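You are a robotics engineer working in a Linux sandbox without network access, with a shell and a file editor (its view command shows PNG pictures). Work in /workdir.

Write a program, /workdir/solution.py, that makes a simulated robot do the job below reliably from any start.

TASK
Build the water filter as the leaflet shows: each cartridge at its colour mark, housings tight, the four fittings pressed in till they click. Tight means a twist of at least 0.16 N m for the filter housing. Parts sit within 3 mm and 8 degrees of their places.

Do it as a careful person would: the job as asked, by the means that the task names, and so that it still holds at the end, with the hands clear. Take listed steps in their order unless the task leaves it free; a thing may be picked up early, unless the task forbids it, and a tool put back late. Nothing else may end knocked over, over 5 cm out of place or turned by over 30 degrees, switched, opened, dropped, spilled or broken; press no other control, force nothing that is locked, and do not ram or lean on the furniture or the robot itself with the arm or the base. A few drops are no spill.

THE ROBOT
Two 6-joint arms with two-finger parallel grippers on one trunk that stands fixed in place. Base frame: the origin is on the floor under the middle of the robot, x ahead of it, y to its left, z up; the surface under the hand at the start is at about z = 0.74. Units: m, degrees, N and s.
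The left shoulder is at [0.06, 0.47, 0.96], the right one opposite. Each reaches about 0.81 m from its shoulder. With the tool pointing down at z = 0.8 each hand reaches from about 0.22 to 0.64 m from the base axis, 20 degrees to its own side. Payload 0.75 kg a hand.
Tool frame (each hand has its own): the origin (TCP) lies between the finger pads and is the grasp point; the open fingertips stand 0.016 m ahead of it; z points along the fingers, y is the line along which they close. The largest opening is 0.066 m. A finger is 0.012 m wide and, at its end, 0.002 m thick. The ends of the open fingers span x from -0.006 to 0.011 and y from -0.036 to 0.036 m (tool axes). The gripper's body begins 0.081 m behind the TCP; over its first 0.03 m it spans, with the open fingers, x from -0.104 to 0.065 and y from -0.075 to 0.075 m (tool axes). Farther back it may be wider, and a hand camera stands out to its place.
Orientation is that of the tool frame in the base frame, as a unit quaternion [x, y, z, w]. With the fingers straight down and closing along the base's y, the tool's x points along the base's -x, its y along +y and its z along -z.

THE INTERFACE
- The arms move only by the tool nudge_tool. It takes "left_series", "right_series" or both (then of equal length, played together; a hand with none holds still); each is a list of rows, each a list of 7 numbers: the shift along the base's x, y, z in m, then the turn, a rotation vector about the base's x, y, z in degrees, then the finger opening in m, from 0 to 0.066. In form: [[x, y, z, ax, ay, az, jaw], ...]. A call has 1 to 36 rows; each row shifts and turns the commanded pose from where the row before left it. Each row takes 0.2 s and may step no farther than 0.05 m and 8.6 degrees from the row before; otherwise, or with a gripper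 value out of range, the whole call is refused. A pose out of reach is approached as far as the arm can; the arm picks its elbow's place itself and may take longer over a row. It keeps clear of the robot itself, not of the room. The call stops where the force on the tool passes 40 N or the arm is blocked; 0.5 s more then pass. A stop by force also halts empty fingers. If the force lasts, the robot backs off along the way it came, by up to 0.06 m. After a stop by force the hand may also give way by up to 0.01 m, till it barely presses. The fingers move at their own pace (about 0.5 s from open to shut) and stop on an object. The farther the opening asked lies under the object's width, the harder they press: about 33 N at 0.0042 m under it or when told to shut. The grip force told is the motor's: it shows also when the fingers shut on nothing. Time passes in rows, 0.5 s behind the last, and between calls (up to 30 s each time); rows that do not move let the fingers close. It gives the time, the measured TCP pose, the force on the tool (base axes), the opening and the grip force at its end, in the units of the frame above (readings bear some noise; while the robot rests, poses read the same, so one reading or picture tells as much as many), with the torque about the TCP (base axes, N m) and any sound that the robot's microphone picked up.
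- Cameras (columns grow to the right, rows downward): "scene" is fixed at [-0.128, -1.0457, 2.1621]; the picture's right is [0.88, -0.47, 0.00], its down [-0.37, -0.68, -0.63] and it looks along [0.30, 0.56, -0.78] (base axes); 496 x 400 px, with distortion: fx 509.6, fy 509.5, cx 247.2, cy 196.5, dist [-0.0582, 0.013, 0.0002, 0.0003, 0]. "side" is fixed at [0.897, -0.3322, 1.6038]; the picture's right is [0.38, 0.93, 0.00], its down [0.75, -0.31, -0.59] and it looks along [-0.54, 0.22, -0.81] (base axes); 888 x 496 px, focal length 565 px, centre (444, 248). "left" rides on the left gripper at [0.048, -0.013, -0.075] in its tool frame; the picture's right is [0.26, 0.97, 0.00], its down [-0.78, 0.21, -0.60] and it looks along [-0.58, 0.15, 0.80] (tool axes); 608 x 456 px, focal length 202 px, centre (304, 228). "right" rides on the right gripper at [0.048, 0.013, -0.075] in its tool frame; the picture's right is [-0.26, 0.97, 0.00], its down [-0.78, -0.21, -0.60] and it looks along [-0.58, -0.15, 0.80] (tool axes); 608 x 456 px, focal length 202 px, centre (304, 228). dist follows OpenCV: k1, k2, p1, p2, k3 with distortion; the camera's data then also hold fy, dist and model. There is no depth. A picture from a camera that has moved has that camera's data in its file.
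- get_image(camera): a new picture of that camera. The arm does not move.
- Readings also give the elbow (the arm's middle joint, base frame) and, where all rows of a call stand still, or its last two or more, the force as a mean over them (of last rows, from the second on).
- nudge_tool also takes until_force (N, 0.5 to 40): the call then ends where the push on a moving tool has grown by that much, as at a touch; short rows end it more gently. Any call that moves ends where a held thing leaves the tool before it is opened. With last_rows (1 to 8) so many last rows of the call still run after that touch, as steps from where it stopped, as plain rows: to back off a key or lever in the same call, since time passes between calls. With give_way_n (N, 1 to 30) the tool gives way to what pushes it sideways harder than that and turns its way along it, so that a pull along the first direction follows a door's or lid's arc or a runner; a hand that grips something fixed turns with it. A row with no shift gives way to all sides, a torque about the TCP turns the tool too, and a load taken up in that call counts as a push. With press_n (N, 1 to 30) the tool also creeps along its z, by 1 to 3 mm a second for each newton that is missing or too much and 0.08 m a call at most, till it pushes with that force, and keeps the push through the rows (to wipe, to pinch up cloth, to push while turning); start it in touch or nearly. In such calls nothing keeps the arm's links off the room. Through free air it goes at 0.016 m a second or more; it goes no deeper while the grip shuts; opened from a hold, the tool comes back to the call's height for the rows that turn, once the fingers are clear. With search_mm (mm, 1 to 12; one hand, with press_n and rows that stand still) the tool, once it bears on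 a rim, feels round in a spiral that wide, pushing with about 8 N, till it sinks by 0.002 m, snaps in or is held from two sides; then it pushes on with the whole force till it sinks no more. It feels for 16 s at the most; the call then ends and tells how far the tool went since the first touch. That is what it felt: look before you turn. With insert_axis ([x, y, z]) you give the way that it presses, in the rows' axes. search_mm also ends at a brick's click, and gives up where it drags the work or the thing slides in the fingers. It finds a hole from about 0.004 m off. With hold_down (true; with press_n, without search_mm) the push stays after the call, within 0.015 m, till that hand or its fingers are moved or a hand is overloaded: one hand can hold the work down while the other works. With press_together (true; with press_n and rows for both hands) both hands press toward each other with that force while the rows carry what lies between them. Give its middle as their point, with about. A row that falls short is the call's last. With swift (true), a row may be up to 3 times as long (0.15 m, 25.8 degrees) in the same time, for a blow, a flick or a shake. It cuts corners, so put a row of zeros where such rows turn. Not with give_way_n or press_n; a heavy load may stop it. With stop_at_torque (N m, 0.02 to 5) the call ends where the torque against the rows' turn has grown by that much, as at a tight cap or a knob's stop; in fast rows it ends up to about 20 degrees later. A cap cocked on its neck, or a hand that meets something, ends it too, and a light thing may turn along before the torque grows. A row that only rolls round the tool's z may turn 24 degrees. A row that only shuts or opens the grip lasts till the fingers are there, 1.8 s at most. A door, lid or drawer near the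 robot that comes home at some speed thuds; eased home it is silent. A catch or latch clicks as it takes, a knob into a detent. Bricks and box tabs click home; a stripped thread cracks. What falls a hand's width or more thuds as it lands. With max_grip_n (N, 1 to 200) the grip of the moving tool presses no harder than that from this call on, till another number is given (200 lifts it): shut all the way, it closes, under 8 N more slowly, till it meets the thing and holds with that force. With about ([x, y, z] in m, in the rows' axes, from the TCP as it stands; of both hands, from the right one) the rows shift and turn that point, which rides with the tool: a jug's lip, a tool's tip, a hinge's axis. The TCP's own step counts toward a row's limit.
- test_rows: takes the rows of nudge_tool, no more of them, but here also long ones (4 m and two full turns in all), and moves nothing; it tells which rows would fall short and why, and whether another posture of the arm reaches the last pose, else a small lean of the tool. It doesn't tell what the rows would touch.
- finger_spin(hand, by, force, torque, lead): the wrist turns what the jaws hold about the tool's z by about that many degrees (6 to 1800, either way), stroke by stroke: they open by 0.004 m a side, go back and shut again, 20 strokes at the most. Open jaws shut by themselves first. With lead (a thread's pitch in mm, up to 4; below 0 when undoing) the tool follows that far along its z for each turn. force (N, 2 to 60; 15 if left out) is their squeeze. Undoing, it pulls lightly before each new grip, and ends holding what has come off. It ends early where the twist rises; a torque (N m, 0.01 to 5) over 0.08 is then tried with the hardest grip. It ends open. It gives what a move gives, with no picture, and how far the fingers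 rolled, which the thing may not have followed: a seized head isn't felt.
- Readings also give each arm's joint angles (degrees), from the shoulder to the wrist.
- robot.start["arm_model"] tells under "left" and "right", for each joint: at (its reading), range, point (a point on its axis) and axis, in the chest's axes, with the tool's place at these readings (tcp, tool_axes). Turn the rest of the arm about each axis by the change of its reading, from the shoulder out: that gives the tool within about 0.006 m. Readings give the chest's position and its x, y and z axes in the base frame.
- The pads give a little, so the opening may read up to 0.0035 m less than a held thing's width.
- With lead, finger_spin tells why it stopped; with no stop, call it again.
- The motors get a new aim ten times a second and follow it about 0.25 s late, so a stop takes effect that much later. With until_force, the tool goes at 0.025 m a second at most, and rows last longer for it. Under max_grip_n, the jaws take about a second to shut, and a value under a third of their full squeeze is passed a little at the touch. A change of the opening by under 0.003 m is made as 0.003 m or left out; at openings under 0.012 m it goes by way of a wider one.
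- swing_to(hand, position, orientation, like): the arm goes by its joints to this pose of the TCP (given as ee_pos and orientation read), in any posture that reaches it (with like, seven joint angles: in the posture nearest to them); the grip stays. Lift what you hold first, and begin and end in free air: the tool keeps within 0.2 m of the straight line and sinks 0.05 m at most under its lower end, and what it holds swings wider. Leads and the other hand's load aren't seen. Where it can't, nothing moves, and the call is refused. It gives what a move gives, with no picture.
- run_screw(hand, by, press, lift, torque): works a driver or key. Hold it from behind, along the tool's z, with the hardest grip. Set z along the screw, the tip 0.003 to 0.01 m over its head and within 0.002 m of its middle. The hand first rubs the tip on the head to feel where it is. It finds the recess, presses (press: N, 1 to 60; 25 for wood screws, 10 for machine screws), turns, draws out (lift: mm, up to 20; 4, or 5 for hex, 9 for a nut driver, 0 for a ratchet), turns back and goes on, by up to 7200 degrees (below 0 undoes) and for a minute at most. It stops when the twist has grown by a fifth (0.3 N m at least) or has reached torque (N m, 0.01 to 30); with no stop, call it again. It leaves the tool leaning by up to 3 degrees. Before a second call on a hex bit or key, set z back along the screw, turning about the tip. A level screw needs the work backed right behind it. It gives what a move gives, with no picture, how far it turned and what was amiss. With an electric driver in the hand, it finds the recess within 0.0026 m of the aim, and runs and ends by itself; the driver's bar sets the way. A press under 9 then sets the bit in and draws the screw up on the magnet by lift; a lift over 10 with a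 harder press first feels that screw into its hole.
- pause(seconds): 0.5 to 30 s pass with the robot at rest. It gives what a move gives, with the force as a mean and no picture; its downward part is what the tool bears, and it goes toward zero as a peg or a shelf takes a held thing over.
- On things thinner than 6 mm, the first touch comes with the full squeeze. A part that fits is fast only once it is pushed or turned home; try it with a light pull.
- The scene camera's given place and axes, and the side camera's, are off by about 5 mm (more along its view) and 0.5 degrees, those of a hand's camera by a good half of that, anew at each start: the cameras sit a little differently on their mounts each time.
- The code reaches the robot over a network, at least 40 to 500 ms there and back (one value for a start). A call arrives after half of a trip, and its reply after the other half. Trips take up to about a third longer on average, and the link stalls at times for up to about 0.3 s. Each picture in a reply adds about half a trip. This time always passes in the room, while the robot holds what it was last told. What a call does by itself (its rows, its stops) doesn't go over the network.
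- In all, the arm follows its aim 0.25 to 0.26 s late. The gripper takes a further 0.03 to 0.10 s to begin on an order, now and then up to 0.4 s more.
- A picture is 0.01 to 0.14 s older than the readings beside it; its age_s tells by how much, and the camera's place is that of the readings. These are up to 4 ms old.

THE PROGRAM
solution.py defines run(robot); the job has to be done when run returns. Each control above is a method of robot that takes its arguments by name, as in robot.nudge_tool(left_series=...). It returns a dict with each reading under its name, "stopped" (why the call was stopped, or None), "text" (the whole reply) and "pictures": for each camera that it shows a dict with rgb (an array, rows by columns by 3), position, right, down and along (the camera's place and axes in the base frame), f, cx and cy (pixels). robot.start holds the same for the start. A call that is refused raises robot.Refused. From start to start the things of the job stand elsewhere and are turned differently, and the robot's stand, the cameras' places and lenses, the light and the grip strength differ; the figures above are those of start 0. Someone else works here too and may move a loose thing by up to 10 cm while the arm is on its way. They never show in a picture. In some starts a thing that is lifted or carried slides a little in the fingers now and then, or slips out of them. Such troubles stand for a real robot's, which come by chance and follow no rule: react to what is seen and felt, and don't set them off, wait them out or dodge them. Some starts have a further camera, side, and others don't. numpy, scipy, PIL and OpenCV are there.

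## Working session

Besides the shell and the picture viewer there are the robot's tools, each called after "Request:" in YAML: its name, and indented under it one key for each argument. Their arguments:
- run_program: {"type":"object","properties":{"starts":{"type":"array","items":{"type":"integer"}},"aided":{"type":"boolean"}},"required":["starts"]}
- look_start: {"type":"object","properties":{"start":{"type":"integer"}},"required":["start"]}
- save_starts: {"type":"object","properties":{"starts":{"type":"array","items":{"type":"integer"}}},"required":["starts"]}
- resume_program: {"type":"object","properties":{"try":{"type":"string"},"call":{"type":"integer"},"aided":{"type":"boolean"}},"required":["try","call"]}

Start 0 reads:
time: 0.0
left_ee_pos: [0.3523, 0.0079, 0.9691]
left_orientation: [0.003, 1.0, 0.011, -0.007]
left_contact_force: [-0.3, -0.2, 0.0]
left_wrist_torque: [-0.01, 0.01, -0.03]
left_grip_width: 0.066
left_finger_force: 0.0
left_joint angles: [57.7, 45.1, 0.0, 37.4, 0.0, 99.1, 57.4]
left_elbow: [0.1961, 0.2548, 1.1301]
right_ee_pos: [0.3492, -0.28, 1.0388]
right_orientation: [-0.001, 1.0, -0.006, -0.009]
right_contact_force: [0.1, -0.6, 0.3]
right_wrist_torque: [0.0, -0.06, -0.01]
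right_grip_width: 0.066
right_finger_force: 0.2
right_joint angles: [33.3, -1.6, 0.0, 96.1, 0.0, 86.8, 33.1]
right_elbow: [0.1029, -0.4422, 1.2619]
chest position: [-0.0001, 0.0001, 0.9601]
chest axes: [[1.0, 0.0, 0.0], [0.0, 1.0, 0.0], [0.0, 0.0, 1.0]]
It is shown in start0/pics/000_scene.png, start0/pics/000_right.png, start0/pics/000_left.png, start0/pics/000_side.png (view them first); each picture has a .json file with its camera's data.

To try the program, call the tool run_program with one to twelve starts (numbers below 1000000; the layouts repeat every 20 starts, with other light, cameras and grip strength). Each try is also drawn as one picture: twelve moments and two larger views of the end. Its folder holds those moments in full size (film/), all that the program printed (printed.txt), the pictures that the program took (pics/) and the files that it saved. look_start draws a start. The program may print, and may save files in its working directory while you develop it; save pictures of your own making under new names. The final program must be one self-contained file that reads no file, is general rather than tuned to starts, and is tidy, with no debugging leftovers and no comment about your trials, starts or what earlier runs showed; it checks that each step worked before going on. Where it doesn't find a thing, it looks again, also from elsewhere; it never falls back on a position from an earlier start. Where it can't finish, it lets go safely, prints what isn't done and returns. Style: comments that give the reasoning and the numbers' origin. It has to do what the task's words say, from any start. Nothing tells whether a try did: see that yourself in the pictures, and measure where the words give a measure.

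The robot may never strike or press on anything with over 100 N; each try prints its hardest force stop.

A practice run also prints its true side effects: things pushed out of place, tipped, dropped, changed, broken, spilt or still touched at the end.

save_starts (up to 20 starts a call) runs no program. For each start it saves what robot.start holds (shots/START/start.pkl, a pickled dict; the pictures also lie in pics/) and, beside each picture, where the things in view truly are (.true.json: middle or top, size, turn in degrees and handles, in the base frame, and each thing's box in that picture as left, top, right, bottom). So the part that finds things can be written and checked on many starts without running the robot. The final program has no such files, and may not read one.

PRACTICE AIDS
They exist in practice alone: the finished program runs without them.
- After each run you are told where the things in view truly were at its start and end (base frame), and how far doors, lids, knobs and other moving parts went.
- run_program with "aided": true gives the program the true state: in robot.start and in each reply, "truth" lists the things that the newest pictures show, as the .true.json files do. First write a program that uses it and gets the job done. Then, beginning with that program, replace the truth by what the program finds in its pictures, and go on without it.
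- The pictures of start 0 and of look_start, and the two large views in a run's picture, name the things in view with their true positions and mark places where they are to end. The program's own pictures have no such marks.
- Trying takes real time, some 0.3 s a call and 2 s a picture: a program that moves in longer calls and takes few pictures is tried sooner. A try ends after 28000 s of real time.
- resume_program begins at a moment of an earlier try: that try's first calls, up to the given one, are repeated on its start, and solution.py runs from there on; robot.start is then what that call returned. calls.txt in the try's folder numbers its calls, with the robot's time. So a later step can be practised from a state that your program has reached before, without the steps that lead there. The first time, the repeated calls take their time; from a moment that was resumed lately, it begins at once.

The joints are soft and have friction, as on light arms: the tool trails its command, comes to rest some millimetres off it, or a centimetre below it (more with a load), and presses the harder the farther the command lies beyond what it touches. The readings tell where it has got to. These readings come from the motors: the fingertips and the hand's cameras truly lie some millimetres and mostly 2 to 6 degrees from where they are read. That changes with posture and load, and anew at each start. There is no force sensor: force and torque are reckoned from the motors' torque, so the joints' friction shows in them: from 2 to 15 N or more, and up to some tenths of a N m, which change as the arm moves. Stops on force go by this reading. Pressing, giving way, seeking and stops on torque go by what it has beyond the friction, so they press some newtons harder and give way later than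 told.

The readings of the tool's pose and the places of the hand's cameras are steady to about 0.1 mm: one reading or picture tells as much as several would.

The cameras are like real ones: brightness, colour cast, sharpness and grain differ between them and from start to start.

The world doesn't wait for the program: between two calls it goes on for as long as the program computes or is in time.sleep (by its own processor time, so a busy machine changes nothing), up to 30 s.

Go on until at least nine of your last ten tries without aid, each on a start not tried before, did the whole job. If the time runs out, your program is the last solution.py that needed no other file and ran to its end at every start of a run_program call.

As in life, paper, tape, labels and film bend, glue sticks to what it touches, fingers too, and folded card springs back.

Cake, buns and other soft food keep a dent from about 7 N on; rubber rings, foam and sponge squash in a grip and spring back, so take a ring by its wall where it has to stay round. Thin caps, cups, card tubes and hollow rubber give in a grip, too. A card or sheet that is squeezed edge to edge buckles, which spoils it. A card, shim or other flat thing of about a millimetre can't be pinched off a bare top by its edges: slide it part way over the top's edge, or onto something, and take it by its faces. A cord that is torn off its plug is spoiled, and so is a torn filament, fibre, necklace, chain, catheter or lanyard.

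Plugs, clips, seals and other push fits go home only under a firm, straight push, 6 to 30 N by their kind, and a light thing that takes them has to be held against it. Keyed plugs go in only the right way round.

```bash
cd /workdir; ls -laR . | head -50; for f in start0/pics/*.json; do echo $f; cat $f; echo; done
```

```text
.:
total 16
drwxr-xr-x  4 agent agent 4096 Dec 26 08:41 .
drwxr-xr-x 22 root  root  4096 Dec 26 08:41 ..
drwxr-xr-x  2 agent agent 4096 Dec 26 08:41 pics
drwxr-xr-x  3 agent agent 4096 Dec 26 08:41 start0

./pics:
total 8
drwxr-xr-x 2 agent agent 4096 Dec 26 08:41 .
drwxr-xr-x 4 agent agent 4096 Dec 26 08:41 ..

./start0:
total 12
drwxr-xr-x 3 agent agent 4096 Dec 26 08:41 .
drwxr-xr-x 4 agent agent 4096 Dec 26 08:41 ..
drwxr-xr-x 2 agent agent 4096 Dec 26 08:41 pics

./start0/pics:
total 1924
drwxr-xr-x 2 agent agent   4096 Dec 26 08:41 .
drwxr-xr-x 3 agent agent   4096 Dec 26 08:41 ..
-rw-r--r-- 1 agent agent    197 Jan  1  1970 000_left.json
-rw-r--r-- 1 agent agent 401303 Jan  1  1970 000_left.png
-rw-r--r-- 1 agent agent    200 Jan  1  1970 000_right.json
-rw-r--r-- 1 agent agent 491431 Jan  1  1970 000_right.png
-rw-r--r-- 1 agent agent    275 Jan  1  1970 000_scene.json
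-rw-r--r-- 1 agent agent 310880 Jan  1  1970 000_scene.png
-rw-r--r-- 1 agent agent    193 Jan  1  1970 000_side.json
-rw-r--r-- 1 agent agent 737464 Jan  1  1970 000_side.png
start0/pics/000_left.json
{"position": [0.305, -0.0068, 1.0433], "right": [-0.2521, 0.9673, 0.0272], "down": [0.7847, 0.188, 0.5907], "along": [0.5663, 0.1702, -0.8064], "f": 202.5, "cx": 304.0, "cy": 228.0, "age_s": 0.113}
start0/pics/000_right.json
{"position": [0.3018, -0.2663, 1.1139], "right": [0.2521, 0.9676, -0.0141], "down": [0.7863, -0.1964, 0.5858], "along": [0.564, -0.1589, -0.8103], "f": 202.5, "cx": 304.0, "cy": 228.0, "age_s": 0.114}
start0/pics/000_scene.json
{"position": [-0.128, -1.0457, 2.1621], "right": [0.8812, -0.4727, 0.0], "down": [-0.3672, -0.6845, -0.6298], "along": [0.2977, 0.555, -0.7768], "f": 509.6, "cx": 247.2, "cy": 196.5, "fy": 509.5, "dist": [-0.0582, 0.013, 0.0002, 0.0003, 0], "model": "radial", "age_s": 0.109}
start0/pics/000_side.json
{"position": [0.897, -0.3322, 1.6038], "right": [0.38, 0.925, 0.0], "down": [0.7475, -0.3071, -0.589], "along": [-0.5448, 0.2238, -0.8082], "f": 564.8, "cx": 444.0, "cy": 248.0, "age_s": 0.122}
```

View /workdir/start0/pics/000_scene.png

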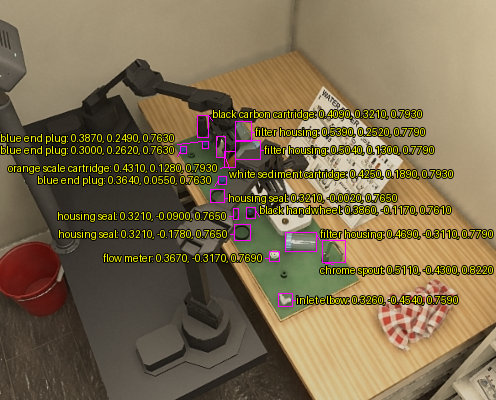

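View /workdir/start0/pics/000_side.png

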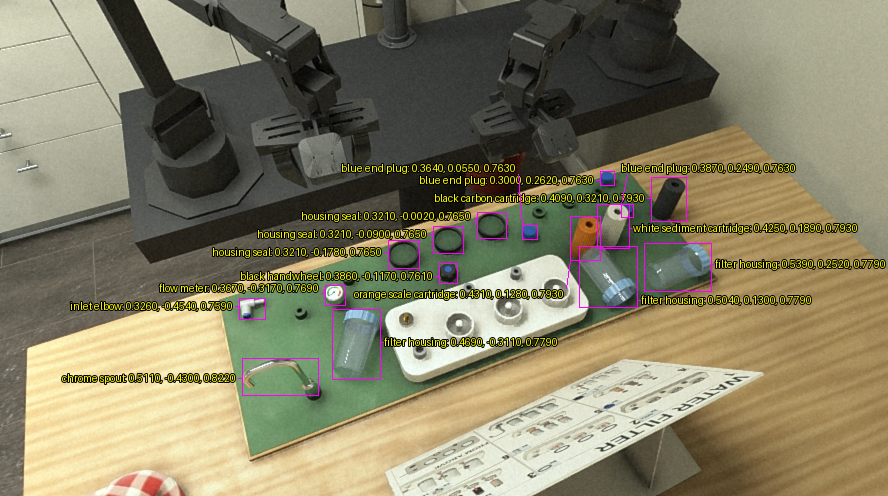

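View /workdir/start0/pics/000_left.png

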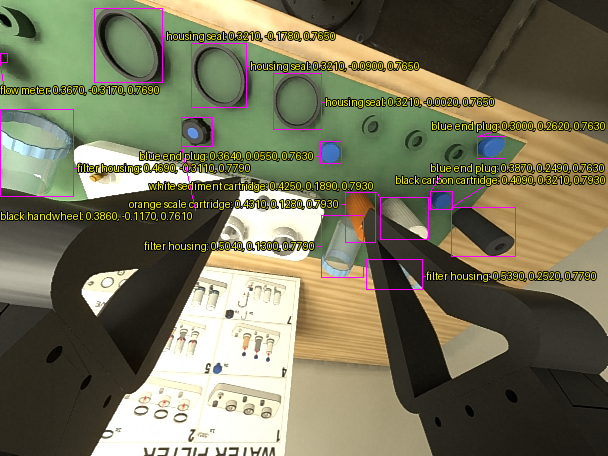

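View /workdir/start0/pics/000_right.png

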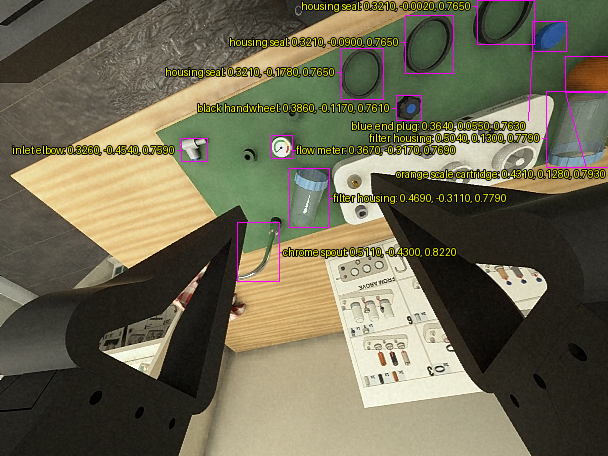

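Request:
save_starts:
  starts: [0,1,2,3,4,5,6,7,8,9,10,11,12,13,14,15,16,17,18,19]

```text
shots/0: start.pkl, pics/000_scene.true.json, pics/000_right.true.json, pics/000_left.true.json, pics/000_side.true.json
shots/1: start.pkl, pics/000_scene.true.json, pics/000_right.true.json, pics/000_left.true.json, pics/000_side.true.json
shots/2: start.pkl, pics/000_scene.true.json, pics/000_right.true.json, pics/000_left.true.json, pics/000_side.true.json
shots/3: start.pkl, pics/000_scene.true.json, pics/000_right.true.json, pics/000_left.true.json, pics/000_side.true.json
shots/4: start.pkl, pics/000_scene.true.json, pics/000_right.true.json, pics/000_left.true.json, pics/000_side.true.json
shots/5: start.pkl, pics/000_scene.true.json, pics/000_right.true.json, pics/000_left.true.json, pics/000_side.true.json
shots/6: start.pkl, pics/000_scene.true.json, pics/000_right.true.json, pics/000_left.true.json, pics/000_side.true.json
shots/7: start.pkl, pics/000_scene.true.json, pics/000_right.true.json, pics/000_left.true.json, pics/000_side.true.json
shots/8: start.pkl, pics/000_scene.true.json, pics/000_right.true.json, pics/000_left.true.json, pics/000_side.true.json
shots/9: start.pkl, pics/000_scene.true.json, pics/000_right.true.json, pics/000_left.true.json, pics/000_side.true.json
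shots/10: start.pkl, pics/000_scene.true.json, pics/000_right.true.json, pics/000_left.true.json, pics/000_side.true.json
shots/11: start.pkl, pics/000_scene.true.json, pics/000_right.true.json, pics/000_left.true.json, pics/000_side.true.json
shots/12: start.pkl, pics/000_scene.true.json, pics/000_right.true.json, pics/000_left.true.json, pics/000_side.true.json
shots/13: start.pkl, pics/000_scene.true.json, pics/000_right.true.json, pics/000_left.true.json, pics/000_side.true.json
shots/14: start.pkl, pics/000_scene.true.json, pics/000_right.true.json, pics/000_left.true.json, pics/000_side.true.json
shots/15: start.pkl, pics/000_scene.true.json, pics/000_right.true.json, pics/000_left.true.json, pics/000_side.true.json
shots/16: start.pkl, pics/000_scene.true.json, pics/000_right.true.json, pics/000_left.true.json, pics/000_side.true.json
shots/17: start.pkl, pics/000_scene.true.json, pics/000_right.true.json, pics/000_left.true.json, pics/000_side.true.json
shots/18: start.pkl, pics/000_scene.true.json, pics/000_right.true.json, pics/000_left.true.json, pics/000_side.true.json
shots/19: start.pkl, pics/000_scene.true.json, pics/000_right.true.json, pics/000_left.true.json, pics/000_side.true.json
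```

```bash
cd /workdir; nproc; free -g; python3 -c "import numpy, scipy, cv2, PIL, sys; print(sys.version, numpy.__version__, scipy.__version__, cv2.__version__, PIL.__version__)"; pip list 2>/dev/null
```

```text
2
               total        used        free      shared  buff/cache   available
Mem:               3           0           3           0           0           3
Swap:              0           0           0
3.13.15 (main, Aug  5 2026, 12:25:43) [GCC 15.3.0] 2.3.5 1.16.1 4.12.0 12.3.0
```

```bash
cd /workdir; ls -la shots/0 shots/0/pics; cat shots/0/pics/000_side.true.json | python3 -m json.tool | head -400 | tr -d ' \n' ; echo; python3 -c "
import pickle
s=pickle.load(open('shots/0/start.pkl','rb'))
for k,v in s.items():
    if k=='pictures':
        for c,p in v.items(): print(c,{a:(b.shape if hasattr(b,'shape') else b) for a,b in p.items()})
    else: print(k,':',v)
"
```

```text
shots/0:
total 3516
drwxr-xr-x  3 agent agent    4096 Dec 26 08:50 .
drwxr-xr-x 22 agent agent    4096 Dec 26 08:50 ..
drwxr-xr-x  2 agent agent    4096 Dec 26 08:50 pics
-rw-r--r--  1 agent agent 3585234 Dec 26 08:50 start.pkl

shots/0/pics:
total 1920
drwxr-xr-x 2 agent agent   4096 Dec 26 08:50 .
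drwxr-xr-x 3 agent agent   4096 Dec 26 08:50 ..
-rw-r--r-- 1 agent agent    197 Jan  1  1970 000_left.json
-rw-r--r-- 1 agent agent 391678 Jan  1  1970 000_left.png
-rw-r--r-- 1 agent agent   2781 Jan  1  1970 000_left.true.json
-rw-r--r-- 1 agent agent    200 Jan  1  1970 000_right.json
-rw-r--r-- 1 agent agent 490069 Jan  1  1970 000_right.png
-rw-r--r-- 1 agent agent   2696 Jan  1  1970 000_right.true.json
-rw-r--r-- 1 agent agent    275 Jan  1  1970 000_scene.json
-rw-r--r-- 1 agent agent 293513 Jan  1  1970 000_scene.png
-rw-r--r-- 1 agent agent   2854 Jan  1  1970 000_scene.true.json
-rw-r--r-- 1 agent agent    193 Jan  1  1970 000_side.json
-rw-r--r-- 1 agent agent 741692 Jan  1  1970 000_side.png
-rw-r--r-- 1 agent agent   2854 Jan  1  1970 000_side.true.json
{"time_s":0.0,"things":[{"name":"housingseal","centre":[0.321,-0.002,0.765],"size":[0.056,0.056,0.008],"yaw":-90.0,"tilt":0,"foot_top_z":[0.761,0.769],"box":[477,212,506,238]},{"name":"whitesedimentcartridge","centre":[0.425,0.189,0.793],"size":[0.038,0.038,0.084],"yaw":14.0,"tilt":0,"foot_top_z":[0.751,0.835],"box":[597,204,629,248]},{"name":"blueendplug","centre":[0.3,0.262,0.763],"size":[0.026,0.026,0.024],"yaw":-130.0,"tilt":0,"foot_top_z":[0.751,0.775],"box":[600,171,614,185]},{"name":"housingseal","centre":[0.321,-0.09,0.765],"size":[0.056,0.056,0.008],"yaw":-90.0,"tilt":0,"foot_top_z":[0.761,0.769],"box":[433,226,463,253]},{"name":"blackcarboncartridge","centre":[0.409,0.321,0.793],"size":[0.038,0.038,0.084],"yaw":151.0,"tilt":0,"foot_top_z":[0.751,0.835],"box":[651,177,686,221]},{"name":"blueendplug","centre":[0.364,0.055,0.763],"size":[0.026,0.026,0.024],"yaw":-105.0,"tilt":0,"foot_top_z":[0.751,0.775],"box":[522,225,537,239]},{"name":"housingseal","centre":[0.321,-0.178,0.765],"size":[0.056,0.056,0.008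],"yaw":-90.0,"tilt":0,"foot_top_z":[0.761,0.769],"box":[388,240,419,268]},{"name":"orangescalecartridge","centre":[0.431,0.128,0.793],"size":[0.038,0.038,0.084],"yaw":-18.0,"tilt":0,"foot_top_z":[0.751,0.835],"box":[570,216,600,260]},{"name":"blueendplug","centre":[0.387,0.249,0.763],"size":[0.026,0.026,0.024],"yaw":130.0,"tilt":0,"foot_top_z":[0.751,0.775],"box":[621,204,633,217]},{"name":"filterhousing","centre":[0.504,0.13,0.779],"size":[0.056,0.056,0.098],"yaw":-89.0,"tilt":91,"foot_top_z":[0.739,0.818],"box":[579,246,637,307]},{"name":"filterhousing","centre":[0.539,0.252,0.779],"size":[0.056,0.056,0.098],"yaw":-1.0,"tilt":91,"foot_top_z":[0.741,0.816],"box":[644,243,711,291]},{"name":"filterhousing","centre":[0.469,-0.311,0.779],"size":[0.056,0.056,0.098],"yaw":57.0,"tilt":91,"foot_top_z":[0.739,0.818],"box":[332,309,380,379]},{"name":"chromespout","centre":[0.511,-0.43,0.822],"size":[0.079,0.018,0.146],"yaw":-90.0,"tilt":4,"foot_top_z":[0.746,0.898],"box":[242,358,318,395]},{"name":"blackhandwheel","centre":[0.386,-0.117,0.761],"size":[0.03,0.03,0.02],"yaw":-110.0,"tilt":0,"foot_top_z":[0.751,0.771],"box":[439,263,457,283]},{"name":"inletelbow","centre":[0.326,-0.454,0.759],"size":[0.016,0.033,0.041],"yaw":94.0,"tilt":90,"foot_top_z":[0.751,0.767],"box":[239,298,265,319]},{"name":"flowmeter","centre":[0.367,-0.317,0.769],"size":[0.032,0.032,0.036],"yaw":68.0,"tilt":0,"foot_top_z":[0.751,0.787],"box":[325,285,345,
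stopped : None
text : time: 0.0
left_ee_pos: [0.3523, 0.0079, 0.9691]
left_orientation: [0.003, 1.0, 0.011, -0.007]
left_contact_force: [-0.3, -0.2, 0.0]
left_wrist_torque: [-0.01, 0.01, -0.03]
left_grip_width: 0.066
left_finger_force: 0.0
left_joint angles: [57.7, 45.1, 0.0, 37.4, 0.0, 99.1, 57.4]
left_elbow: [0.1961, 0.2548, 1.1301]
right_ee_pos: [0.3492, -0.28, 1.0388]
right_orientation: [-0.001, 1.0, -0.006, -0.009]
right_contact_force: [0.1, -0.6, 0.3]
right_wrist_torque: [0.0, -0.06, -0.01]
right_grip_width: 0.066
right_finger_force: 0.2
right_joint angles: [33.3, -1.6, 0.0, 96.1, 0.0, 86.8, 33.1]
right_elbow: [0.1029, -0.4422, 1.2619]
chest position: [-0.0001, 0.0001, 0.9601]
chest axes: [[1.0, 0.0, 0.0], [0.0, 1.0, 0.0], [0.0, 0.0, 1.0]]
time : 0.0
left_ee_pos : [0.3523, 0.0079, 0.9691]
left_orientation : [0.003, 1.0, 0.011, -0.007]
left_contact_force : [-0.3, -0.2, 0.0]
left_wrist_torque : [-0.01, 0.01, -0.03]
left_grip_width : 0.066
left_finger_force : 0.0
left_joint angles : [57.7, 45.1, 0.0, 37.4, 0.0, 99.1, 57.4]
left_elbow : [0.1961, 0.2548, 1.1301]
right_ee_pos : [0.3492, -0.28, 1.0388]
right_orientation : [-0.001, 1.0, -0.006, -0.009]
right_contact_force : [0.1, -0.6, 0.3]
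right_wrist_torque : [0.0, -0.06, -0.01]
right_grip_width : 0.066
right_finger_force : 0.2
right_joint angles : [33.3, -1.6, 0.0, 96.1, 0.0, 86.8, 33.1]
right_elbow : [0.1029, -0.4422, 1.2619]
chest position : [-0.0001, 0.0001, 0.9601]
chest axes : [[1.0, 0.0, 0.0], [0.0, 1.0, 0.0], [0.0, 0.0, 1.0]]
scene {'position': (3,), 'right': (3,), 'down': (3,), 'along': (3,), 'f': 509.6, 'cx': 247.2, 'cy': 196.5, 'fy': 509.5, 'dist': (5,), 'model': 'radial', 'age_s': 0.109, 'rgb': (400, 496, 3)}
right {'position': (3,), 'right': (3,), 'down': (3,), 'along': (3,), 'f': 202.5, 'cx': 304.0, 'cy': 228.0, 'age_s': 0.114, 'rgb': (456, 608, 3)}
left {'position': (3,), 'right': (3,), 'down': (3,), 'along': (3,), 'f': 202.5, 'cx': 304.0, 'cy': 228.0, 'age_s': 0.113, 'rgb': (456, 608, 3)}
side {'position': (3,), 'right': (3,), 'down': (3,), 'along': (3,), 'f': 564.8, 'cx': 444.0, 'cy': 248.0, 'age_s': 0.122, 'rgb': (496, 888, 3)}
arm_model : {'left': {'at': [57.69, 45.11, 0.0, 37.37, 0.01, 99.08, 57.36], 'range': [[-175.0, 175.0], [-104.0, 70.0], [0.0, 0.0], [2.0, 178.0], [-175.0, 175.0], [-105.0, 126.0], [-175.0, 175.0]], 'point': [[0.06, 0.47, -0.0481], [0.06, 0.47, 0.0], [0.06, 0.47, 0.0], [0.1961, 0.2549, 0.1696], [0.302, 0.0873, 0.1957], [0.355, 0.0035, 0.2088], [0.3535, 0.0059, 0.1041]], 'axis': [[0.0, 0.0, -1.0], [0.8452, 0.5345, 0.0], [0.0, 0.0, 0.0], [0.8452, 0.5345, 0.0], [-0.5299, 0.8379, -0.1309], [0.8452, 0.5345, -0.0002], [0.0147, -0.0228, 0.9996]], 'slides': [False, False, False, False, False, False, False], 'tcp': [0.3522, 0.008, 0.0091], 'tool_axes': [[-0.9999, 0.0049, 0.014], [0.0052, 0.9997, 0.0227], [-0.0139, 0.0228, -0.9996]]}, 'right': {'at': [33.32, -1.63, 0.0, 96.07, -0.01, 86.78, 33.12], 'range': [[-175.0, 175.0], [-104.0, 70.0], [0.0, 0.0], [2.0, 178.0], [-175.0,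 175.0], [-105.0, 126.0], [-175.0, 175.0]], 'point': [[0.06, -0.47, -0.048], [0.06, -0.47, 0.0], [0.06, -0.47, 0.0], [0.1026, -0.442, 0.3016], [0.2692, -0.3324, 0.2861], [0.3525, -0.2777, 0.2784], [0.3507, -0.2789, 0.1736]], 'axis': [[0.0, 0.0, 1.0], [-0.5494, 0.8356, 0.0], [0.0, 0.0, 0.0], [-0.5494, 0.8356, 0.0], [0.8331, 0.5477, -0.0773], [-0.5494, 0.8356, -0.0002], [-0.0176, -0.0118, -0.9998]], 'slides': [False, False, False, False, False, False, False], 'tcp': [0.3491, -0.28, 0.0787], 'tool_axes': [[-0.9999, -0.0026, 0.0168], [-0.0028, 0.9999, -0.0117], [-0.0168, -0.0118, -0.9998]]}}
```

```bash
cd /workdir; python3 -c "
import json,glob,pickle
for s in range(20):
    t=json.load(open(f'shots/{s}/pics/000_scene.true.json'))
    print('--- start',s,[k for k in t if k!='things'], {k:t[k] for k in t if k not in('things','time_s')})
    st=pickle.load(open(f'shots/{s}/start.pkl','rb'))
    print(st['left_ee_pos'],st['right_ee_pos'],st['chest position'],st['arm_model']['left']['point'][1],st['pictures']['scene']['position'],st['pictures']['side']['position'])
    if s<5:
      for o in sorted(t['things'],key=lambda o:o['name']): print({k:v for k,v in o.items() if k!='box'})
"
```

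```text
--- start 0 ['time_s'] {}
[0.3523, 0.0079, 0.9691] [0.3492, -0.28, 1.0388] [-0.0001, 0.0001, 0.9601] [0.06, 0.47, 0.0] [-0.128  -1.0457  2.1621] [ 0.897  -0.3322  1.6038]
{'name': 'black carbon cartridge', 'centre': [0.409, 0.321, 0.793], 'size': [0.038, 0.038, 0.084], 'yaw': 151.0, 'tilt': 0, 'foot_top_z': [0.751, 0.835]}
{'name': 'black handwheel', 'centre': [0.386, -0.117, 0.761], 'size': [0.03, 0.03, 0.02], 'yaw': -110.0, 'tilt': 0, 'foot_top_z': [0.751, 0.771]}
{'name': 'blue end plug', 'centre': [0.3, 0.262, 0.763], 'size': [0.026, 0.026, 0.024], 'yaw': -130.0, 'tilt': 0, 'foot_top_z': [0.751, 0.775]}
{'name': 'blue end plug', 'centre': [0.364, 0.055, 0.763], 'size': [0.026, 0.026, 0.024], 'yaw': -105.0, 'tilt': 0, 'foot_top_z': [0.751, 0.775]}
{'name': 'blue end plug', 'centre': [0.387, 0.249, 0.763], 'size': [0.026, 0.026, 0.024], 'yaw': 130.0, 'tilt': 0, 'foot_top_z': [0.751, 0.775]}
{'name': 'chrome spout', 'centre': [0.511, -0.43, 0.822], 'size': [0.079, 0.018, 0.146], 'yaw': -90.0, 'tilt': 4, 'foot_top_z': [0.746, 0.898]}
{'name': 'filter housing', 'centre': [0.504, 0.13, 0.779], 'size': [0.056, 0.056, 0.098], 'yaw': -89.0, 'tilt': 91, 'foot_top_z': [0.739, 0.818]}
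{'name': 'filter housing', 'centre': [0.539, 0.252, 0.779], 'size': [0.056, 0.056, 0.098], 'yaw': -1.0, 'tilt': 91, 'foot_top_z': [0.741, 0.816]}
{'name': 'filter housing', 'centre': [0.469, -0.311, 0.779], 'size': [0.056, 0.056, 0.098], 'yaw': 57.0, 'tilt': 91, 'foot_top_z': [0.739, 0.818]}
{'name': 'flow meter', 'centre': [0.367, -0.317, 0.769], 'size': [0.032, 0.032, 0.036], 'yaw': 68.0, 'tilt': 0, 'foot_top_z': [0.751, 0.787]}
{'name': 'housing seal', 'centre': [0.321, -0.002, 0.765], 'size': [0.056, 0.056, 0.008], 'yaw': -90.0, 'tilt': 0, 'foot_top_z': [0.761, 0.769]}
{'name': 'housing seal', 'centre': [0.321, -0.09, 0.765], 'size': [0.056, 0.056, 0.008], 'yaw': -90.0, 'tilt': 0, 'foot_top_z': [0.761, 0.769]}
{'name': 'housing seal', 'centre': [0.321, -0.178, 0.765], 'size': [0.056, 0.056, 0.008], 'yaw': -90.0, 'tilt': 0, 'foot_top_z': [0.761, 0.769]}
{'name': 'inlet elbow', 'centre': [0.326, -0.454, 0.759], 'size': [0.016, 0.033, 0.041], 'yaw': 94.0, 'tilt': 90, 'foot_top_z': [0.751, 0.767]}
{'name': 'orange scale cartridge', 'centre': [0.431, 0.128, 0.793], 'size': [0.038, 0.038, 0.084], 'yaw': -18.0, 'tilt': 0, 'foot_top_z': [0.751, 0.835]}
{'name': 'white sediment cartridge', 'centre': [0.425, 0.189, 0.793], 'size': [0.038, 0.038, 0.084], 'yaw': 14.0, 'tilt': 0, 'foot_top_z': [0.751, 0.835]}
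--- start 1 ['time_s'] {}
[0.3614, 0.2098, 1.0412] [0.3412, -0.0866, 0.9712] [-0.0001, 0.0001, 0.96] [0.06, 0.47, 0.0] [ 0.0267 -0.6613  1.9971] [0.6435 0.6071 1.7188]
{'name': 'black carbon cartridge', 'centre': [0.408, 0.473, 0.793], 'size': [0.038, 0.038, 0.084], 'yaw': -90.0, 'tilt': 0, 'foot_top_z': [0.751, 0.835]}
{'name': 'black handwheel', 'centre': [0.399, 0.024, 0.761], 'size': [0.03, 0.03, 0.02], 'yaw': -86.0, 'tilt': 0, 'foot_top_z': [0.751, 0.771]}
{'name': 'blue end plug', 'centre': [0.328, 0.259, 0.763], 'size': [0.026, 0.026, 0.024], 'yaw': -14.0, 'tilt': 0, 'foot_top_z': [0.751, 0.775]}
{'name': 'blue end plug', 'centre': [0.628, 0.369, 0.752], 'size': [0.026, 0.026, 0.024], 'yaw': 168.0, 'tilt': 180, 'foot_top_z': [0.74, 0.764]}
{'name': 'blue end plug', 'centre': [0.452, 0.308, 0.763], 'size': [0.026, 0.026, 0.024], 'yaw': -161.0, 'tilt': 0, 'foot_top_z': [0.751, 0.775]}
{'name': 'chrome spout', 'centre': [0.511, -0.23, 0.822], 'size': [0.079, 0.018, 0.146], 'yaw': -90.0, 'tilt': 4, 'foot_top_z': [0.746, 0.898]}
{'name': 'filter housing', 'centre': [0.511, 0.335, 0.8], 'size': [0.056, 0.056, 0.098], 'yaw': -90.0, 'tilt': 0, 'foot_top_z': [0.751, 0.849]}
{'name': 'filter housing', 'centre': [0.556, 0.437, 0.777], 'size': [0.056, 0.056, 0.098], 'yaw': -98.0, 'tilt': 90, 'foot_top_z': [0.744, 0.81]}
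{'name': 'filter housing', 'centre': [0.627, -0.297, 0.768], 'size': [0.056, 0.056, 0.098], 'yaw': 124.0, 'tilt': 91, 'foot_top_z': [0.729, 0.806]}
{'name': 'flow meter', 'centre': [0.564, -0.094, 0.769], 'size': [0.032, 0.032, 0.036], 'yaw': -60.0, 'tilt': 0, 'foot_top_z': [0.751, 0.787]}
{'name': 'housing seal', 'centre': [0.321, 0.198, 0.765], 'size': [0.056, 0.056, 0.008], 'yaw': -90.0, 'tilt': 0, 'foot_top_z': [0.761, 0.769]}
{'name': 'housing seal', 'centre': [0.321, 0.11, 0.765], 'size': [0.056, 0.056, 0.008], 'yaw': -90.0, 'tilt': 0, 'foot_top_z': [0.761, 0.769]}
{'name': 'housing seal', 'centre': [0.321, 0.022, 0.765], 'size': [0.056, 0.056, 0.008], 'yaw': -90.0, 'tilt': 0, 'foot_top_z': [0.761, 0.769]}
{'name': 'inlet elbow', 'centre': [0.349, -0.156, 0.759], 'size': [0.016, 0.033, 0.041], 'yaw': 124.0, 'tilt': 90, 'foot_top_z': [0.751, 0.767]}
{'name': 'orange scale cartridge', 'centre': [0.392, 0.289, 0.793], 'size': [0.038, 0.038, 0.084], 'yaw': 79.0, 'tilt': 0, 'foot_top_z': [0.751, 0.835]}
{'name': 'white sediment cartridge', 'centre': [0.408, 0.399, 0.793], 'size': [0.038, 0.038, 0.084], 'yaw': -90.0, 'tilt': 0, 'foot_top_z': [0.751, 0.835]}
--- start 2 ['time_s'] {}
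[0.3289, 0.1302, 1.0153] [0.335, -0.1092, 0.9725] [0.0, -0.0, 0.9599] [0.06, 0.47, 0.0] [ 0.861  -0.0815  1.6888] [0.1568 0.629  1.6889]
{'name': 'black carbon cartridge', 'centre': [0.41, 0.538, 0.758], 'size': [0.038, 0.038, 0.084], 'yaw': 0.0, 'tilt': 90, 'foot_top_z': [0.735, 0.781]}
{'name': 'black handwheel', 'centre': [0.425, -0.249, 0.761], 'size': [0.03, 0.03, 0.02], 'yaw': -24.0, 'tilt': 0, 'foot_top_z': [0.751, 0.771]}
{'name': 'blue end plug', 'centre': [0.363, 0.207, 0.763], 'size': [0.026, 0.026, 0.024], 'yaw': 105.0, 'tilt': 0, 'foot_top_z': [0.751, 0.775]}
{'name': 'blue end plug', 'centre': [0.636, 0.415, 0.752], 'size': [0.026, 0.026, 0.024], 'yaw': -7.0, 'tilt': 180, 'foot_top_z': [0.74, 0.764]}
{'name': 'blue end plug', 'centre': [0.308, 0.346, 0.762], 'size': [0.026, 0.026, 0.024], 'yaw': 22.0, 'tilt': 56, 'foot_top_z': [0.742, 0.781]}
{'name': 'chrome spout', 'centre': [0.511, -0.28, 0.822], 'size': [0.079, 0.018, 0.146], 'yaw': -90.0, 'tilt': 4, 'foot_top_z': [0.746, 0.898]}
{'name': 'filter housing', 'centre': [0.511, 0.285, 0.8], 'size': [0.056, 0.056, 0.098], 'yaw': -90.0, 'tilt': 0, 'foot_top_z': [0.751, 0.849]}
{'name': 'filter housing', 'centre': [0.511, 0.385, 0.8], 'size': [0.056, 0.056, 0.098], 'yaw': -90.0, 'tilt': 0, 'foot_top_z': [0.751, 0.849]}
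{'name': 'filter housing', 'centre': [0.535, -0.162, 0.779], 'size': [0.056, 0.056, 0.098], 'yaw': 48.0, 'tilt': 91, 'foot_top_z': [0.739, 0.818]}
{'name': 'flow meter', 'centre': [0.363, -0.088, 0.769], 'size': [0.032, 0.032, 0.036], 'yaw': -8.0, 'tilt': 0, 'foot_top_z': [0.751, 0.787]}
{'name': 'housing seal', 'centre': [0.321, 0.148, 0.765], 'size': [0.056, 0.056, 0.008], 'yaw': -90.0, 'tilt': 0, 'foot_top_z': [0.761, 0.769]}
{'name': 'housing seal', 'centre': [0.321, 0.06, 0.765], 'size': [0.056, 0.056, 0.008], 'yaw': -90.0, 'tilt': 0, 'foot_top_z': [0.761, 0.769]}
{'name': 'housing seal', 'centre': [0.321, -0.028, 0.765], 'size': [0.056, 0.056, 0.008], 'yaw': -90.0, 'tilt': 0, 'foot_top_z': [0.761, 0.769]}
{'name': 'inlet elbow', 'centre': [0.38, -0.034, 0.759], 'size': [0.016, 0.033, 0.041], 'yaw': -171.0, 'tilt': 90, 'foot_top_z': [0.751, 0.767]}
{'name': 'orange scale cartridge', 'centre': [0.408, 0.275, 0.793], 'size': [0.038, 0.038, 0.084], 'yaw': -90.0, 'tilt': 0, 'foot_top_z': [0.751, 0.835]}
{'name': 'white sediment cartridge', 'centre': [0.44, 0.374, 0.793], 'size': [0.038, 0.038, 0.084], 'yaw': -171.0, 'tilt': 0, 'foot_top_z': [0.751, 0.835]}
--- start 3 ['time_s'] {}
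[0.2832, 0.0565, 1.0399] [0.3405, -0.2417, 1.0963] [0.0, 0.0002, 0.96] [0.06, 0.47, 0.0] [ 0.3399 -0.768   1.4951] [ 1.0133 -0.8919  1.7137]
{'name': 'black carbon cartridge', 'centre': [0.528, 0.276, 0.793], 'size': [0.038, 0.038, 0.084], 'yaw': 28.0, 'tilt': 0, 'foot_top_z': [0.751, 0.835]}
{'name': 'black handwheel', 'centre': [0.559, -0.392, 0.761], 'size': [0.03, 0.03, 0.02], 'yaw': -35.0, 'tilt': 0, 'foot_top_z': [0.751, 0.771]}
{'name': 'blue end plug', 'centre': [0.445, 0.161, 0.763], 'size': [0.026, 0.026, 0.024], 'yaw': 156.0, 'tilt': 0, 'foot_top_z': [0.751, 0.775]}
{'name': 'blue end plug', 'centre': [0.496, 0.043, 0.763], 'size': [0.026, 0.026, 0.024], 'yaw': -154.0, 'tilt': 0, 'foot_top_z': [0.751, 0.775]}
{'name': 'blue end plug', 'centre': [0.399, 0.216, 0.763], 'size': [0.026, 0.026, 0.024], 'yaw': 118.0, 'tilt': 0, 'foot_top_z': [0.751, 0.775]}
{'name': 'chrome spout', 'centre': [0.611, -0.43, 0.822], 'size': [0.079, 0.018, 0.146], 'yaw': -90.0, 'tilt': 4, 'foot_top_z': [0.746, 0.898]}
{'name': 'filter housing', 'centre': [0.611, 0.135, 0.8], 'size': [0.056, 0.056, 0.098], 'yaw': -90.0, 'tilt': 0, 'foot_top_z': [0.751, 0.849]}
{'name': 'filter housing', 'centre': [0.612, 0.231, 0.779], 'size': [0.056, 0.056, 0.098], 'yaw': 36.0, 'tilt': 91, 'foot_top_z': [0.741, 0.817]}
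{'name': 'filter housing', 'centre': [0.722, -0.318, 0.768], 'size': [0.056, 0.056, 0.098], 'yaw': 28.0, 'tilt': 91, 'foot_top_z': [0.727, 0.808]}
{'name': 'flow meter', 'centre': [0.482, -0.14, 0.769], 'size': [0.032, 0.032, 0.036], 'yaw': -9.0, 'tilt': 0, 'foot_top_z': [0.751, 0.787]}
{'name': 'housing seal', 'centre': [0.421, -0.002, 0.765], 'size': [0.056, 0.056, 0.008], 'yaw': -90.0, 'tilt': 0, 'foot_top_z': [0.761, 0.769]}
{'name': 'housing seal', 'centre': [0.421, -0.09, 0.765], 'size': [0.056, 0.056, 0.008], 'yaw': -90.0, 'tilt': 0, 'foot_top_z': [0.761, 0.769]}
{'name': 'housing seal', 'centre': [0.421, -0.178, 0.765], 'size': [0.056, 0.056, 0.008], 'yaw': -90.0, 'tilt': 0, 'foot_top_z': [0.761, 0.769]}
{'name': 'inlet elbow', 'centre': [0.504, -0.073, 0.759], 'size': [0.016, 0.033, 0.041], 'yaw': -157.0, 'tilt': 90, 'foot_top_z': [0.751, 0.767]}
{'name': 'orange scale cartridge', 'centre': [0.389, 0.122, 0.793], 'size': [0.038, 0.038, 0.084], 'yaw': 115.0, 'tilt': 0, 'foot_top_z': [0.751, 0.835]}
{'name': 'white sediment cartridge', 'centre': [0.507, 0.183, 0.793], 'size': [0.038, 0.038, 0.084], 'yaw': -52.0, 'tilt': 0, 'foot_top_z': [0.751, 0.835]}
--- start 4 ['time_s'] {}
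[0.3296, 0.1279, 0.9949] [0.2736, -0.0935, 1.087] [0.0001, -0.0001, 0.96] [0.06, 0.47, 0.0] [0.5988 0.5988 1.6168] [ 0.0763 -0.0439  2.1369]
{'name': 'black carbon cartridge', 'centre': [0.381, 0.459, 0.793], 'size': [0.038, 0.038, 0.084], 'yaw': 53.0, 'tilt': 0, 'foot_top_z': [0.751, 0.835]}
{'name': 'black handwheel', 'centre': [0.397, 0.087, 0.761], 'size': [0.03, 0.03, 0.02], 'yaw': 124.0, 'tilt': 0, 'foot_top_z': [0.751, 0.771]}
{'name': 'blue end plug', 'centre': [0.289, 0.311, 0.763], 'size': [0.026, 0.026, 0.024], 'yaw': -5.0, 'tilt': 0, 'foot_top_z': [0.751, 0.775]}
{'name': 'blue end plug', 'centre': [0.373, 0.399, 0.763], 'size': [0.026, 0.026, 0.024], 'yaw': 21.0, 'tilt': 0, 'foot_top_z': [0.751, 0.775]}
{'name': 'blue end plug', 'centre': [0.447, 0.409, 0.763], 'size': [0.026, 0.026, 0.024], 'yaw': -148.0, 'tilt': 0, 'foot_top_z': [0.751, 0.775]}
{'name': 'chrome spout', 'centre': [0.511, -0.28, 0.822], 'size': [0.079, 0.018, 0.146], 'yaw': -90.0, 'tilt': 4, 'foot_top_z': [0.746, 0.898]}
{'name': 'filter housing', 'centre': [0.493, 0.323, 0.779], 'size': [0.056, 0.056, 0.098], 'yaw': 61.0, 'tilt': 91, 'foot_top_z': [0.738, 0.819]}
{'name': 'filter housing', 'centre': [0.564, 0.367, 0.777], 'size': [0.056, 0.056, 0.098], 'yaw': -89.0, 'tilt': 90, 'foot_top_z': [0.744, 0.81]}
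{'name': 'filter housing', 'centre': [0.455, -0.237, 0.778], 'size': [0.056, 0.056, 0.098], 'yaw': -53.0, 'tilt': 91, 'foot_top_z': [0.745, 0.812]}
{'name': 'flow meter', 'centre': [0.366, -0.321, 0.769], 'size': [0.032, 0.032, 0.036], 'yaw': -142.0, 'tilt': 0, 'foot_top_z': [0.751, 0.787]}
{'name': 'housing seal', 'centre': [0.321, 0.148, 0.765], 'size': [0.056, 0.056, 0.008], 'yaw': -90.0, 'tilt': 0, 'foot_top_z': [0.761, 0.769]}
{'name': 'housing seal', 'centre': [0.321, 0.06, 0.765], 'size': [0.056, 0.056, 0.008], 'yaw': -90.0, 'tilt': 0, 'foot_top_z': [0.761, 0.769]}
{'name': 'housing seal', 'centre': [0.321, -0.028, 0.765], 'size': [0.056, 0.056, 0.008], 'yaw': -90.0, 'tilt': 0, 'foot_top_z': [0.761, 0.769]}
{'name': 'inlet elbow', 'centre': [0.446, -0.155, 0.759], 'size': [0.016, 0.033, 0.041], 'yaw': 72.0, 'tilt': 90, 'foot_top_z': [0.751, 0.767]}
{'name': 'orange scale cartridge', 'centre': [0.387, 0.29, 0.793], 'size': [0.038, 0.038, 0.084], 'yaw': 155.0, 'tilt': 0, 'foot_top_z': [0.751, 0.835]}
{'name': 'white sediment cartridge', 'centre': [0.408, 0.349, 0.793], 'size': [0.038, 0.038, 0.084], 'yaw': -90.0, 'tilt': 0, 'foot_top_z': [0.751, 0.835]}
--- start 5 ['time_s'] {}
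[0.3235, 0.1435, 1.0049] [0.3068, -0.1757, 1.0893] [-0.0002, -0.0001, 0.9597] [0.06, 0.47, 0.0] [0.6008 0.5846 1.5857] [-0.0641  0.2653  2.0755]
--- start 6 ['time_s'] {}
[0.2642, 0.1197, 1.0654] [0.274, -0.0915, 1.0894] [0.0002, -0.0, 0.96] [0.06, 0.47, 0.0] [0.3255 0.6941 1.5421] [ 0.5327 -0.6805  1.3643]
--- start 7 ['time_s'] {}
[0.2932, 0.1994, 1.1011] [0.388, -0.1511, 0.9714] [-0.0002, 0.0001, 0.9599] [0.06, 0.47, 0.0] [-0.2501 -0.3214  1.3952] [0.7746 0.7325 1.3949]
--- start 8 ['time_s'] {}
[0.3857, 0.1582, 0.9721] [0.3966, -0.231, 1.0169] [0.0001, -0.0002, 0.9599] [0.06, 0.47, 0.0] [ 0.2232 -0.7118  1.3983] [0.7757 0.6498 1.3986]
--- start 9 ['time_s'] {}
[0.3809, 0.1697, 0.9719] [0.3246, -0.1395, 1.0555] [0.0001, -0.0003, 0.96] [0.06, 0.47, 0.0] [ 0.7391 -0.3502  1.6585] [0.0611 0.6763 1.9436]
--- start 10 ['time_s'] {}
[0.3515, 0.0157, 0.9696] [0.3233, -0.2649, 1.0872] [0.0001, -0.0002, 0.96] [0.06, 0.47, 0.0] [ 0.0212 -0.7736  1.3655] [ 0.8747 -0.3168  1.6114]
--- start 11 ['time_s'] {}
[0.3466, 0.0638, 0.9718] [0.3103, -0.1697, 1.0719] [0.0001, -0.0, 0.96] [0.06, 0.47, 0.0] [ 0.0769 -0.7058  1.3764] [ 0.8834 -0.5523  1.5323]
--- start 12 ['time_s'] {}
[0.3487, 0.0512, 0.9712] [0.382, -0.2996, 1.0988] [-0.0, 0.0, 0.96] [0.06, 0.47, 0.0] [ 0.0082 -0.6772  1.9252] [ 0.8781 -0.0705  1.6447]
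--- start 13 ['time_s'] {}
[0.3636, 0.2067, 1.0468] [0.2748, -0.0891, 1.081] [0.0001, -0.0, 0.96] [0.06, 0.47, 0.0] [ 0.661  -0.3496  1.6659] [0.0537 0.7426 1.9507]
--- start 14 ['time_s'] {}
[0.3348, 0.1128, 1.0067] [0.3241, -0.1401, 1.0328] [-0.0002, 0.0001, 0.96] [0.06, 0.47, 0.0] [ 0.5702 -0.6305  1.519 ] [-0.0554 -0.6588  1.876 ]
--- start 15 ['time_s'] {}
[0.3096, 0.1729, 1.0927] [0.3319, -0.1179, 0.9967] [0.0001, -0.0001, 0.9601] [0.06, 0.47, 0.0] [0.8336 0.7614 1.4267] [-0.0061  0.7572  1.4268]
--- start 16 ['time_s'] {}
[0.2632, 0.1218, 1.0809] [0.3192, -0.1518, 1.0585] [0.0001, 0.0001, 0.9601] [0.06, 0.47, 0.0] [0.229  0.6994 1.5646] [ 0.5992 -0.5333  1.5645]
--- start 17 ['time_s'] {}
[0.354, 0.2216, 0.9996] [0.2717, -0.0961, 1.057] [-0.0, 0.0, 0.9601] [0.06, 0.47, 0.0] [0.7902 0.7016 1.6516] [0.1053 0.6808 1.6516]
--- start 18 ['time_s'] {}
[0.3439, 0.0798, 1.034] [0.3388, -0.2459, 1.0827] [-0.0001, 0.0001, 0.9601] [0.06, 0.47, 0.0] [ 0.7981 -0.5758  1.5449] [ 0.2792 -0.0556  1.8154]
--- start 19 ['time_s'] {}
[0.3405, 0.0932, 0.9713] [0.3062, -0.1766, 1.058] [0.0, 0.0, 0.9599] [0.06, 0.47, 0.0] [ 0.481  -0.7609  1.4159] [-0.0361 -1.2971  1.8206]
```

```bash
cd /workdir; python3 -c "
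from PIL import Image
im=Image.open('shots/0/pics/000_side.png').crop((200,150,780,496)).resize((1740,1038),Image.LANCZOS); im.save('pics/a.png')
"
```

```text
(no output)
```

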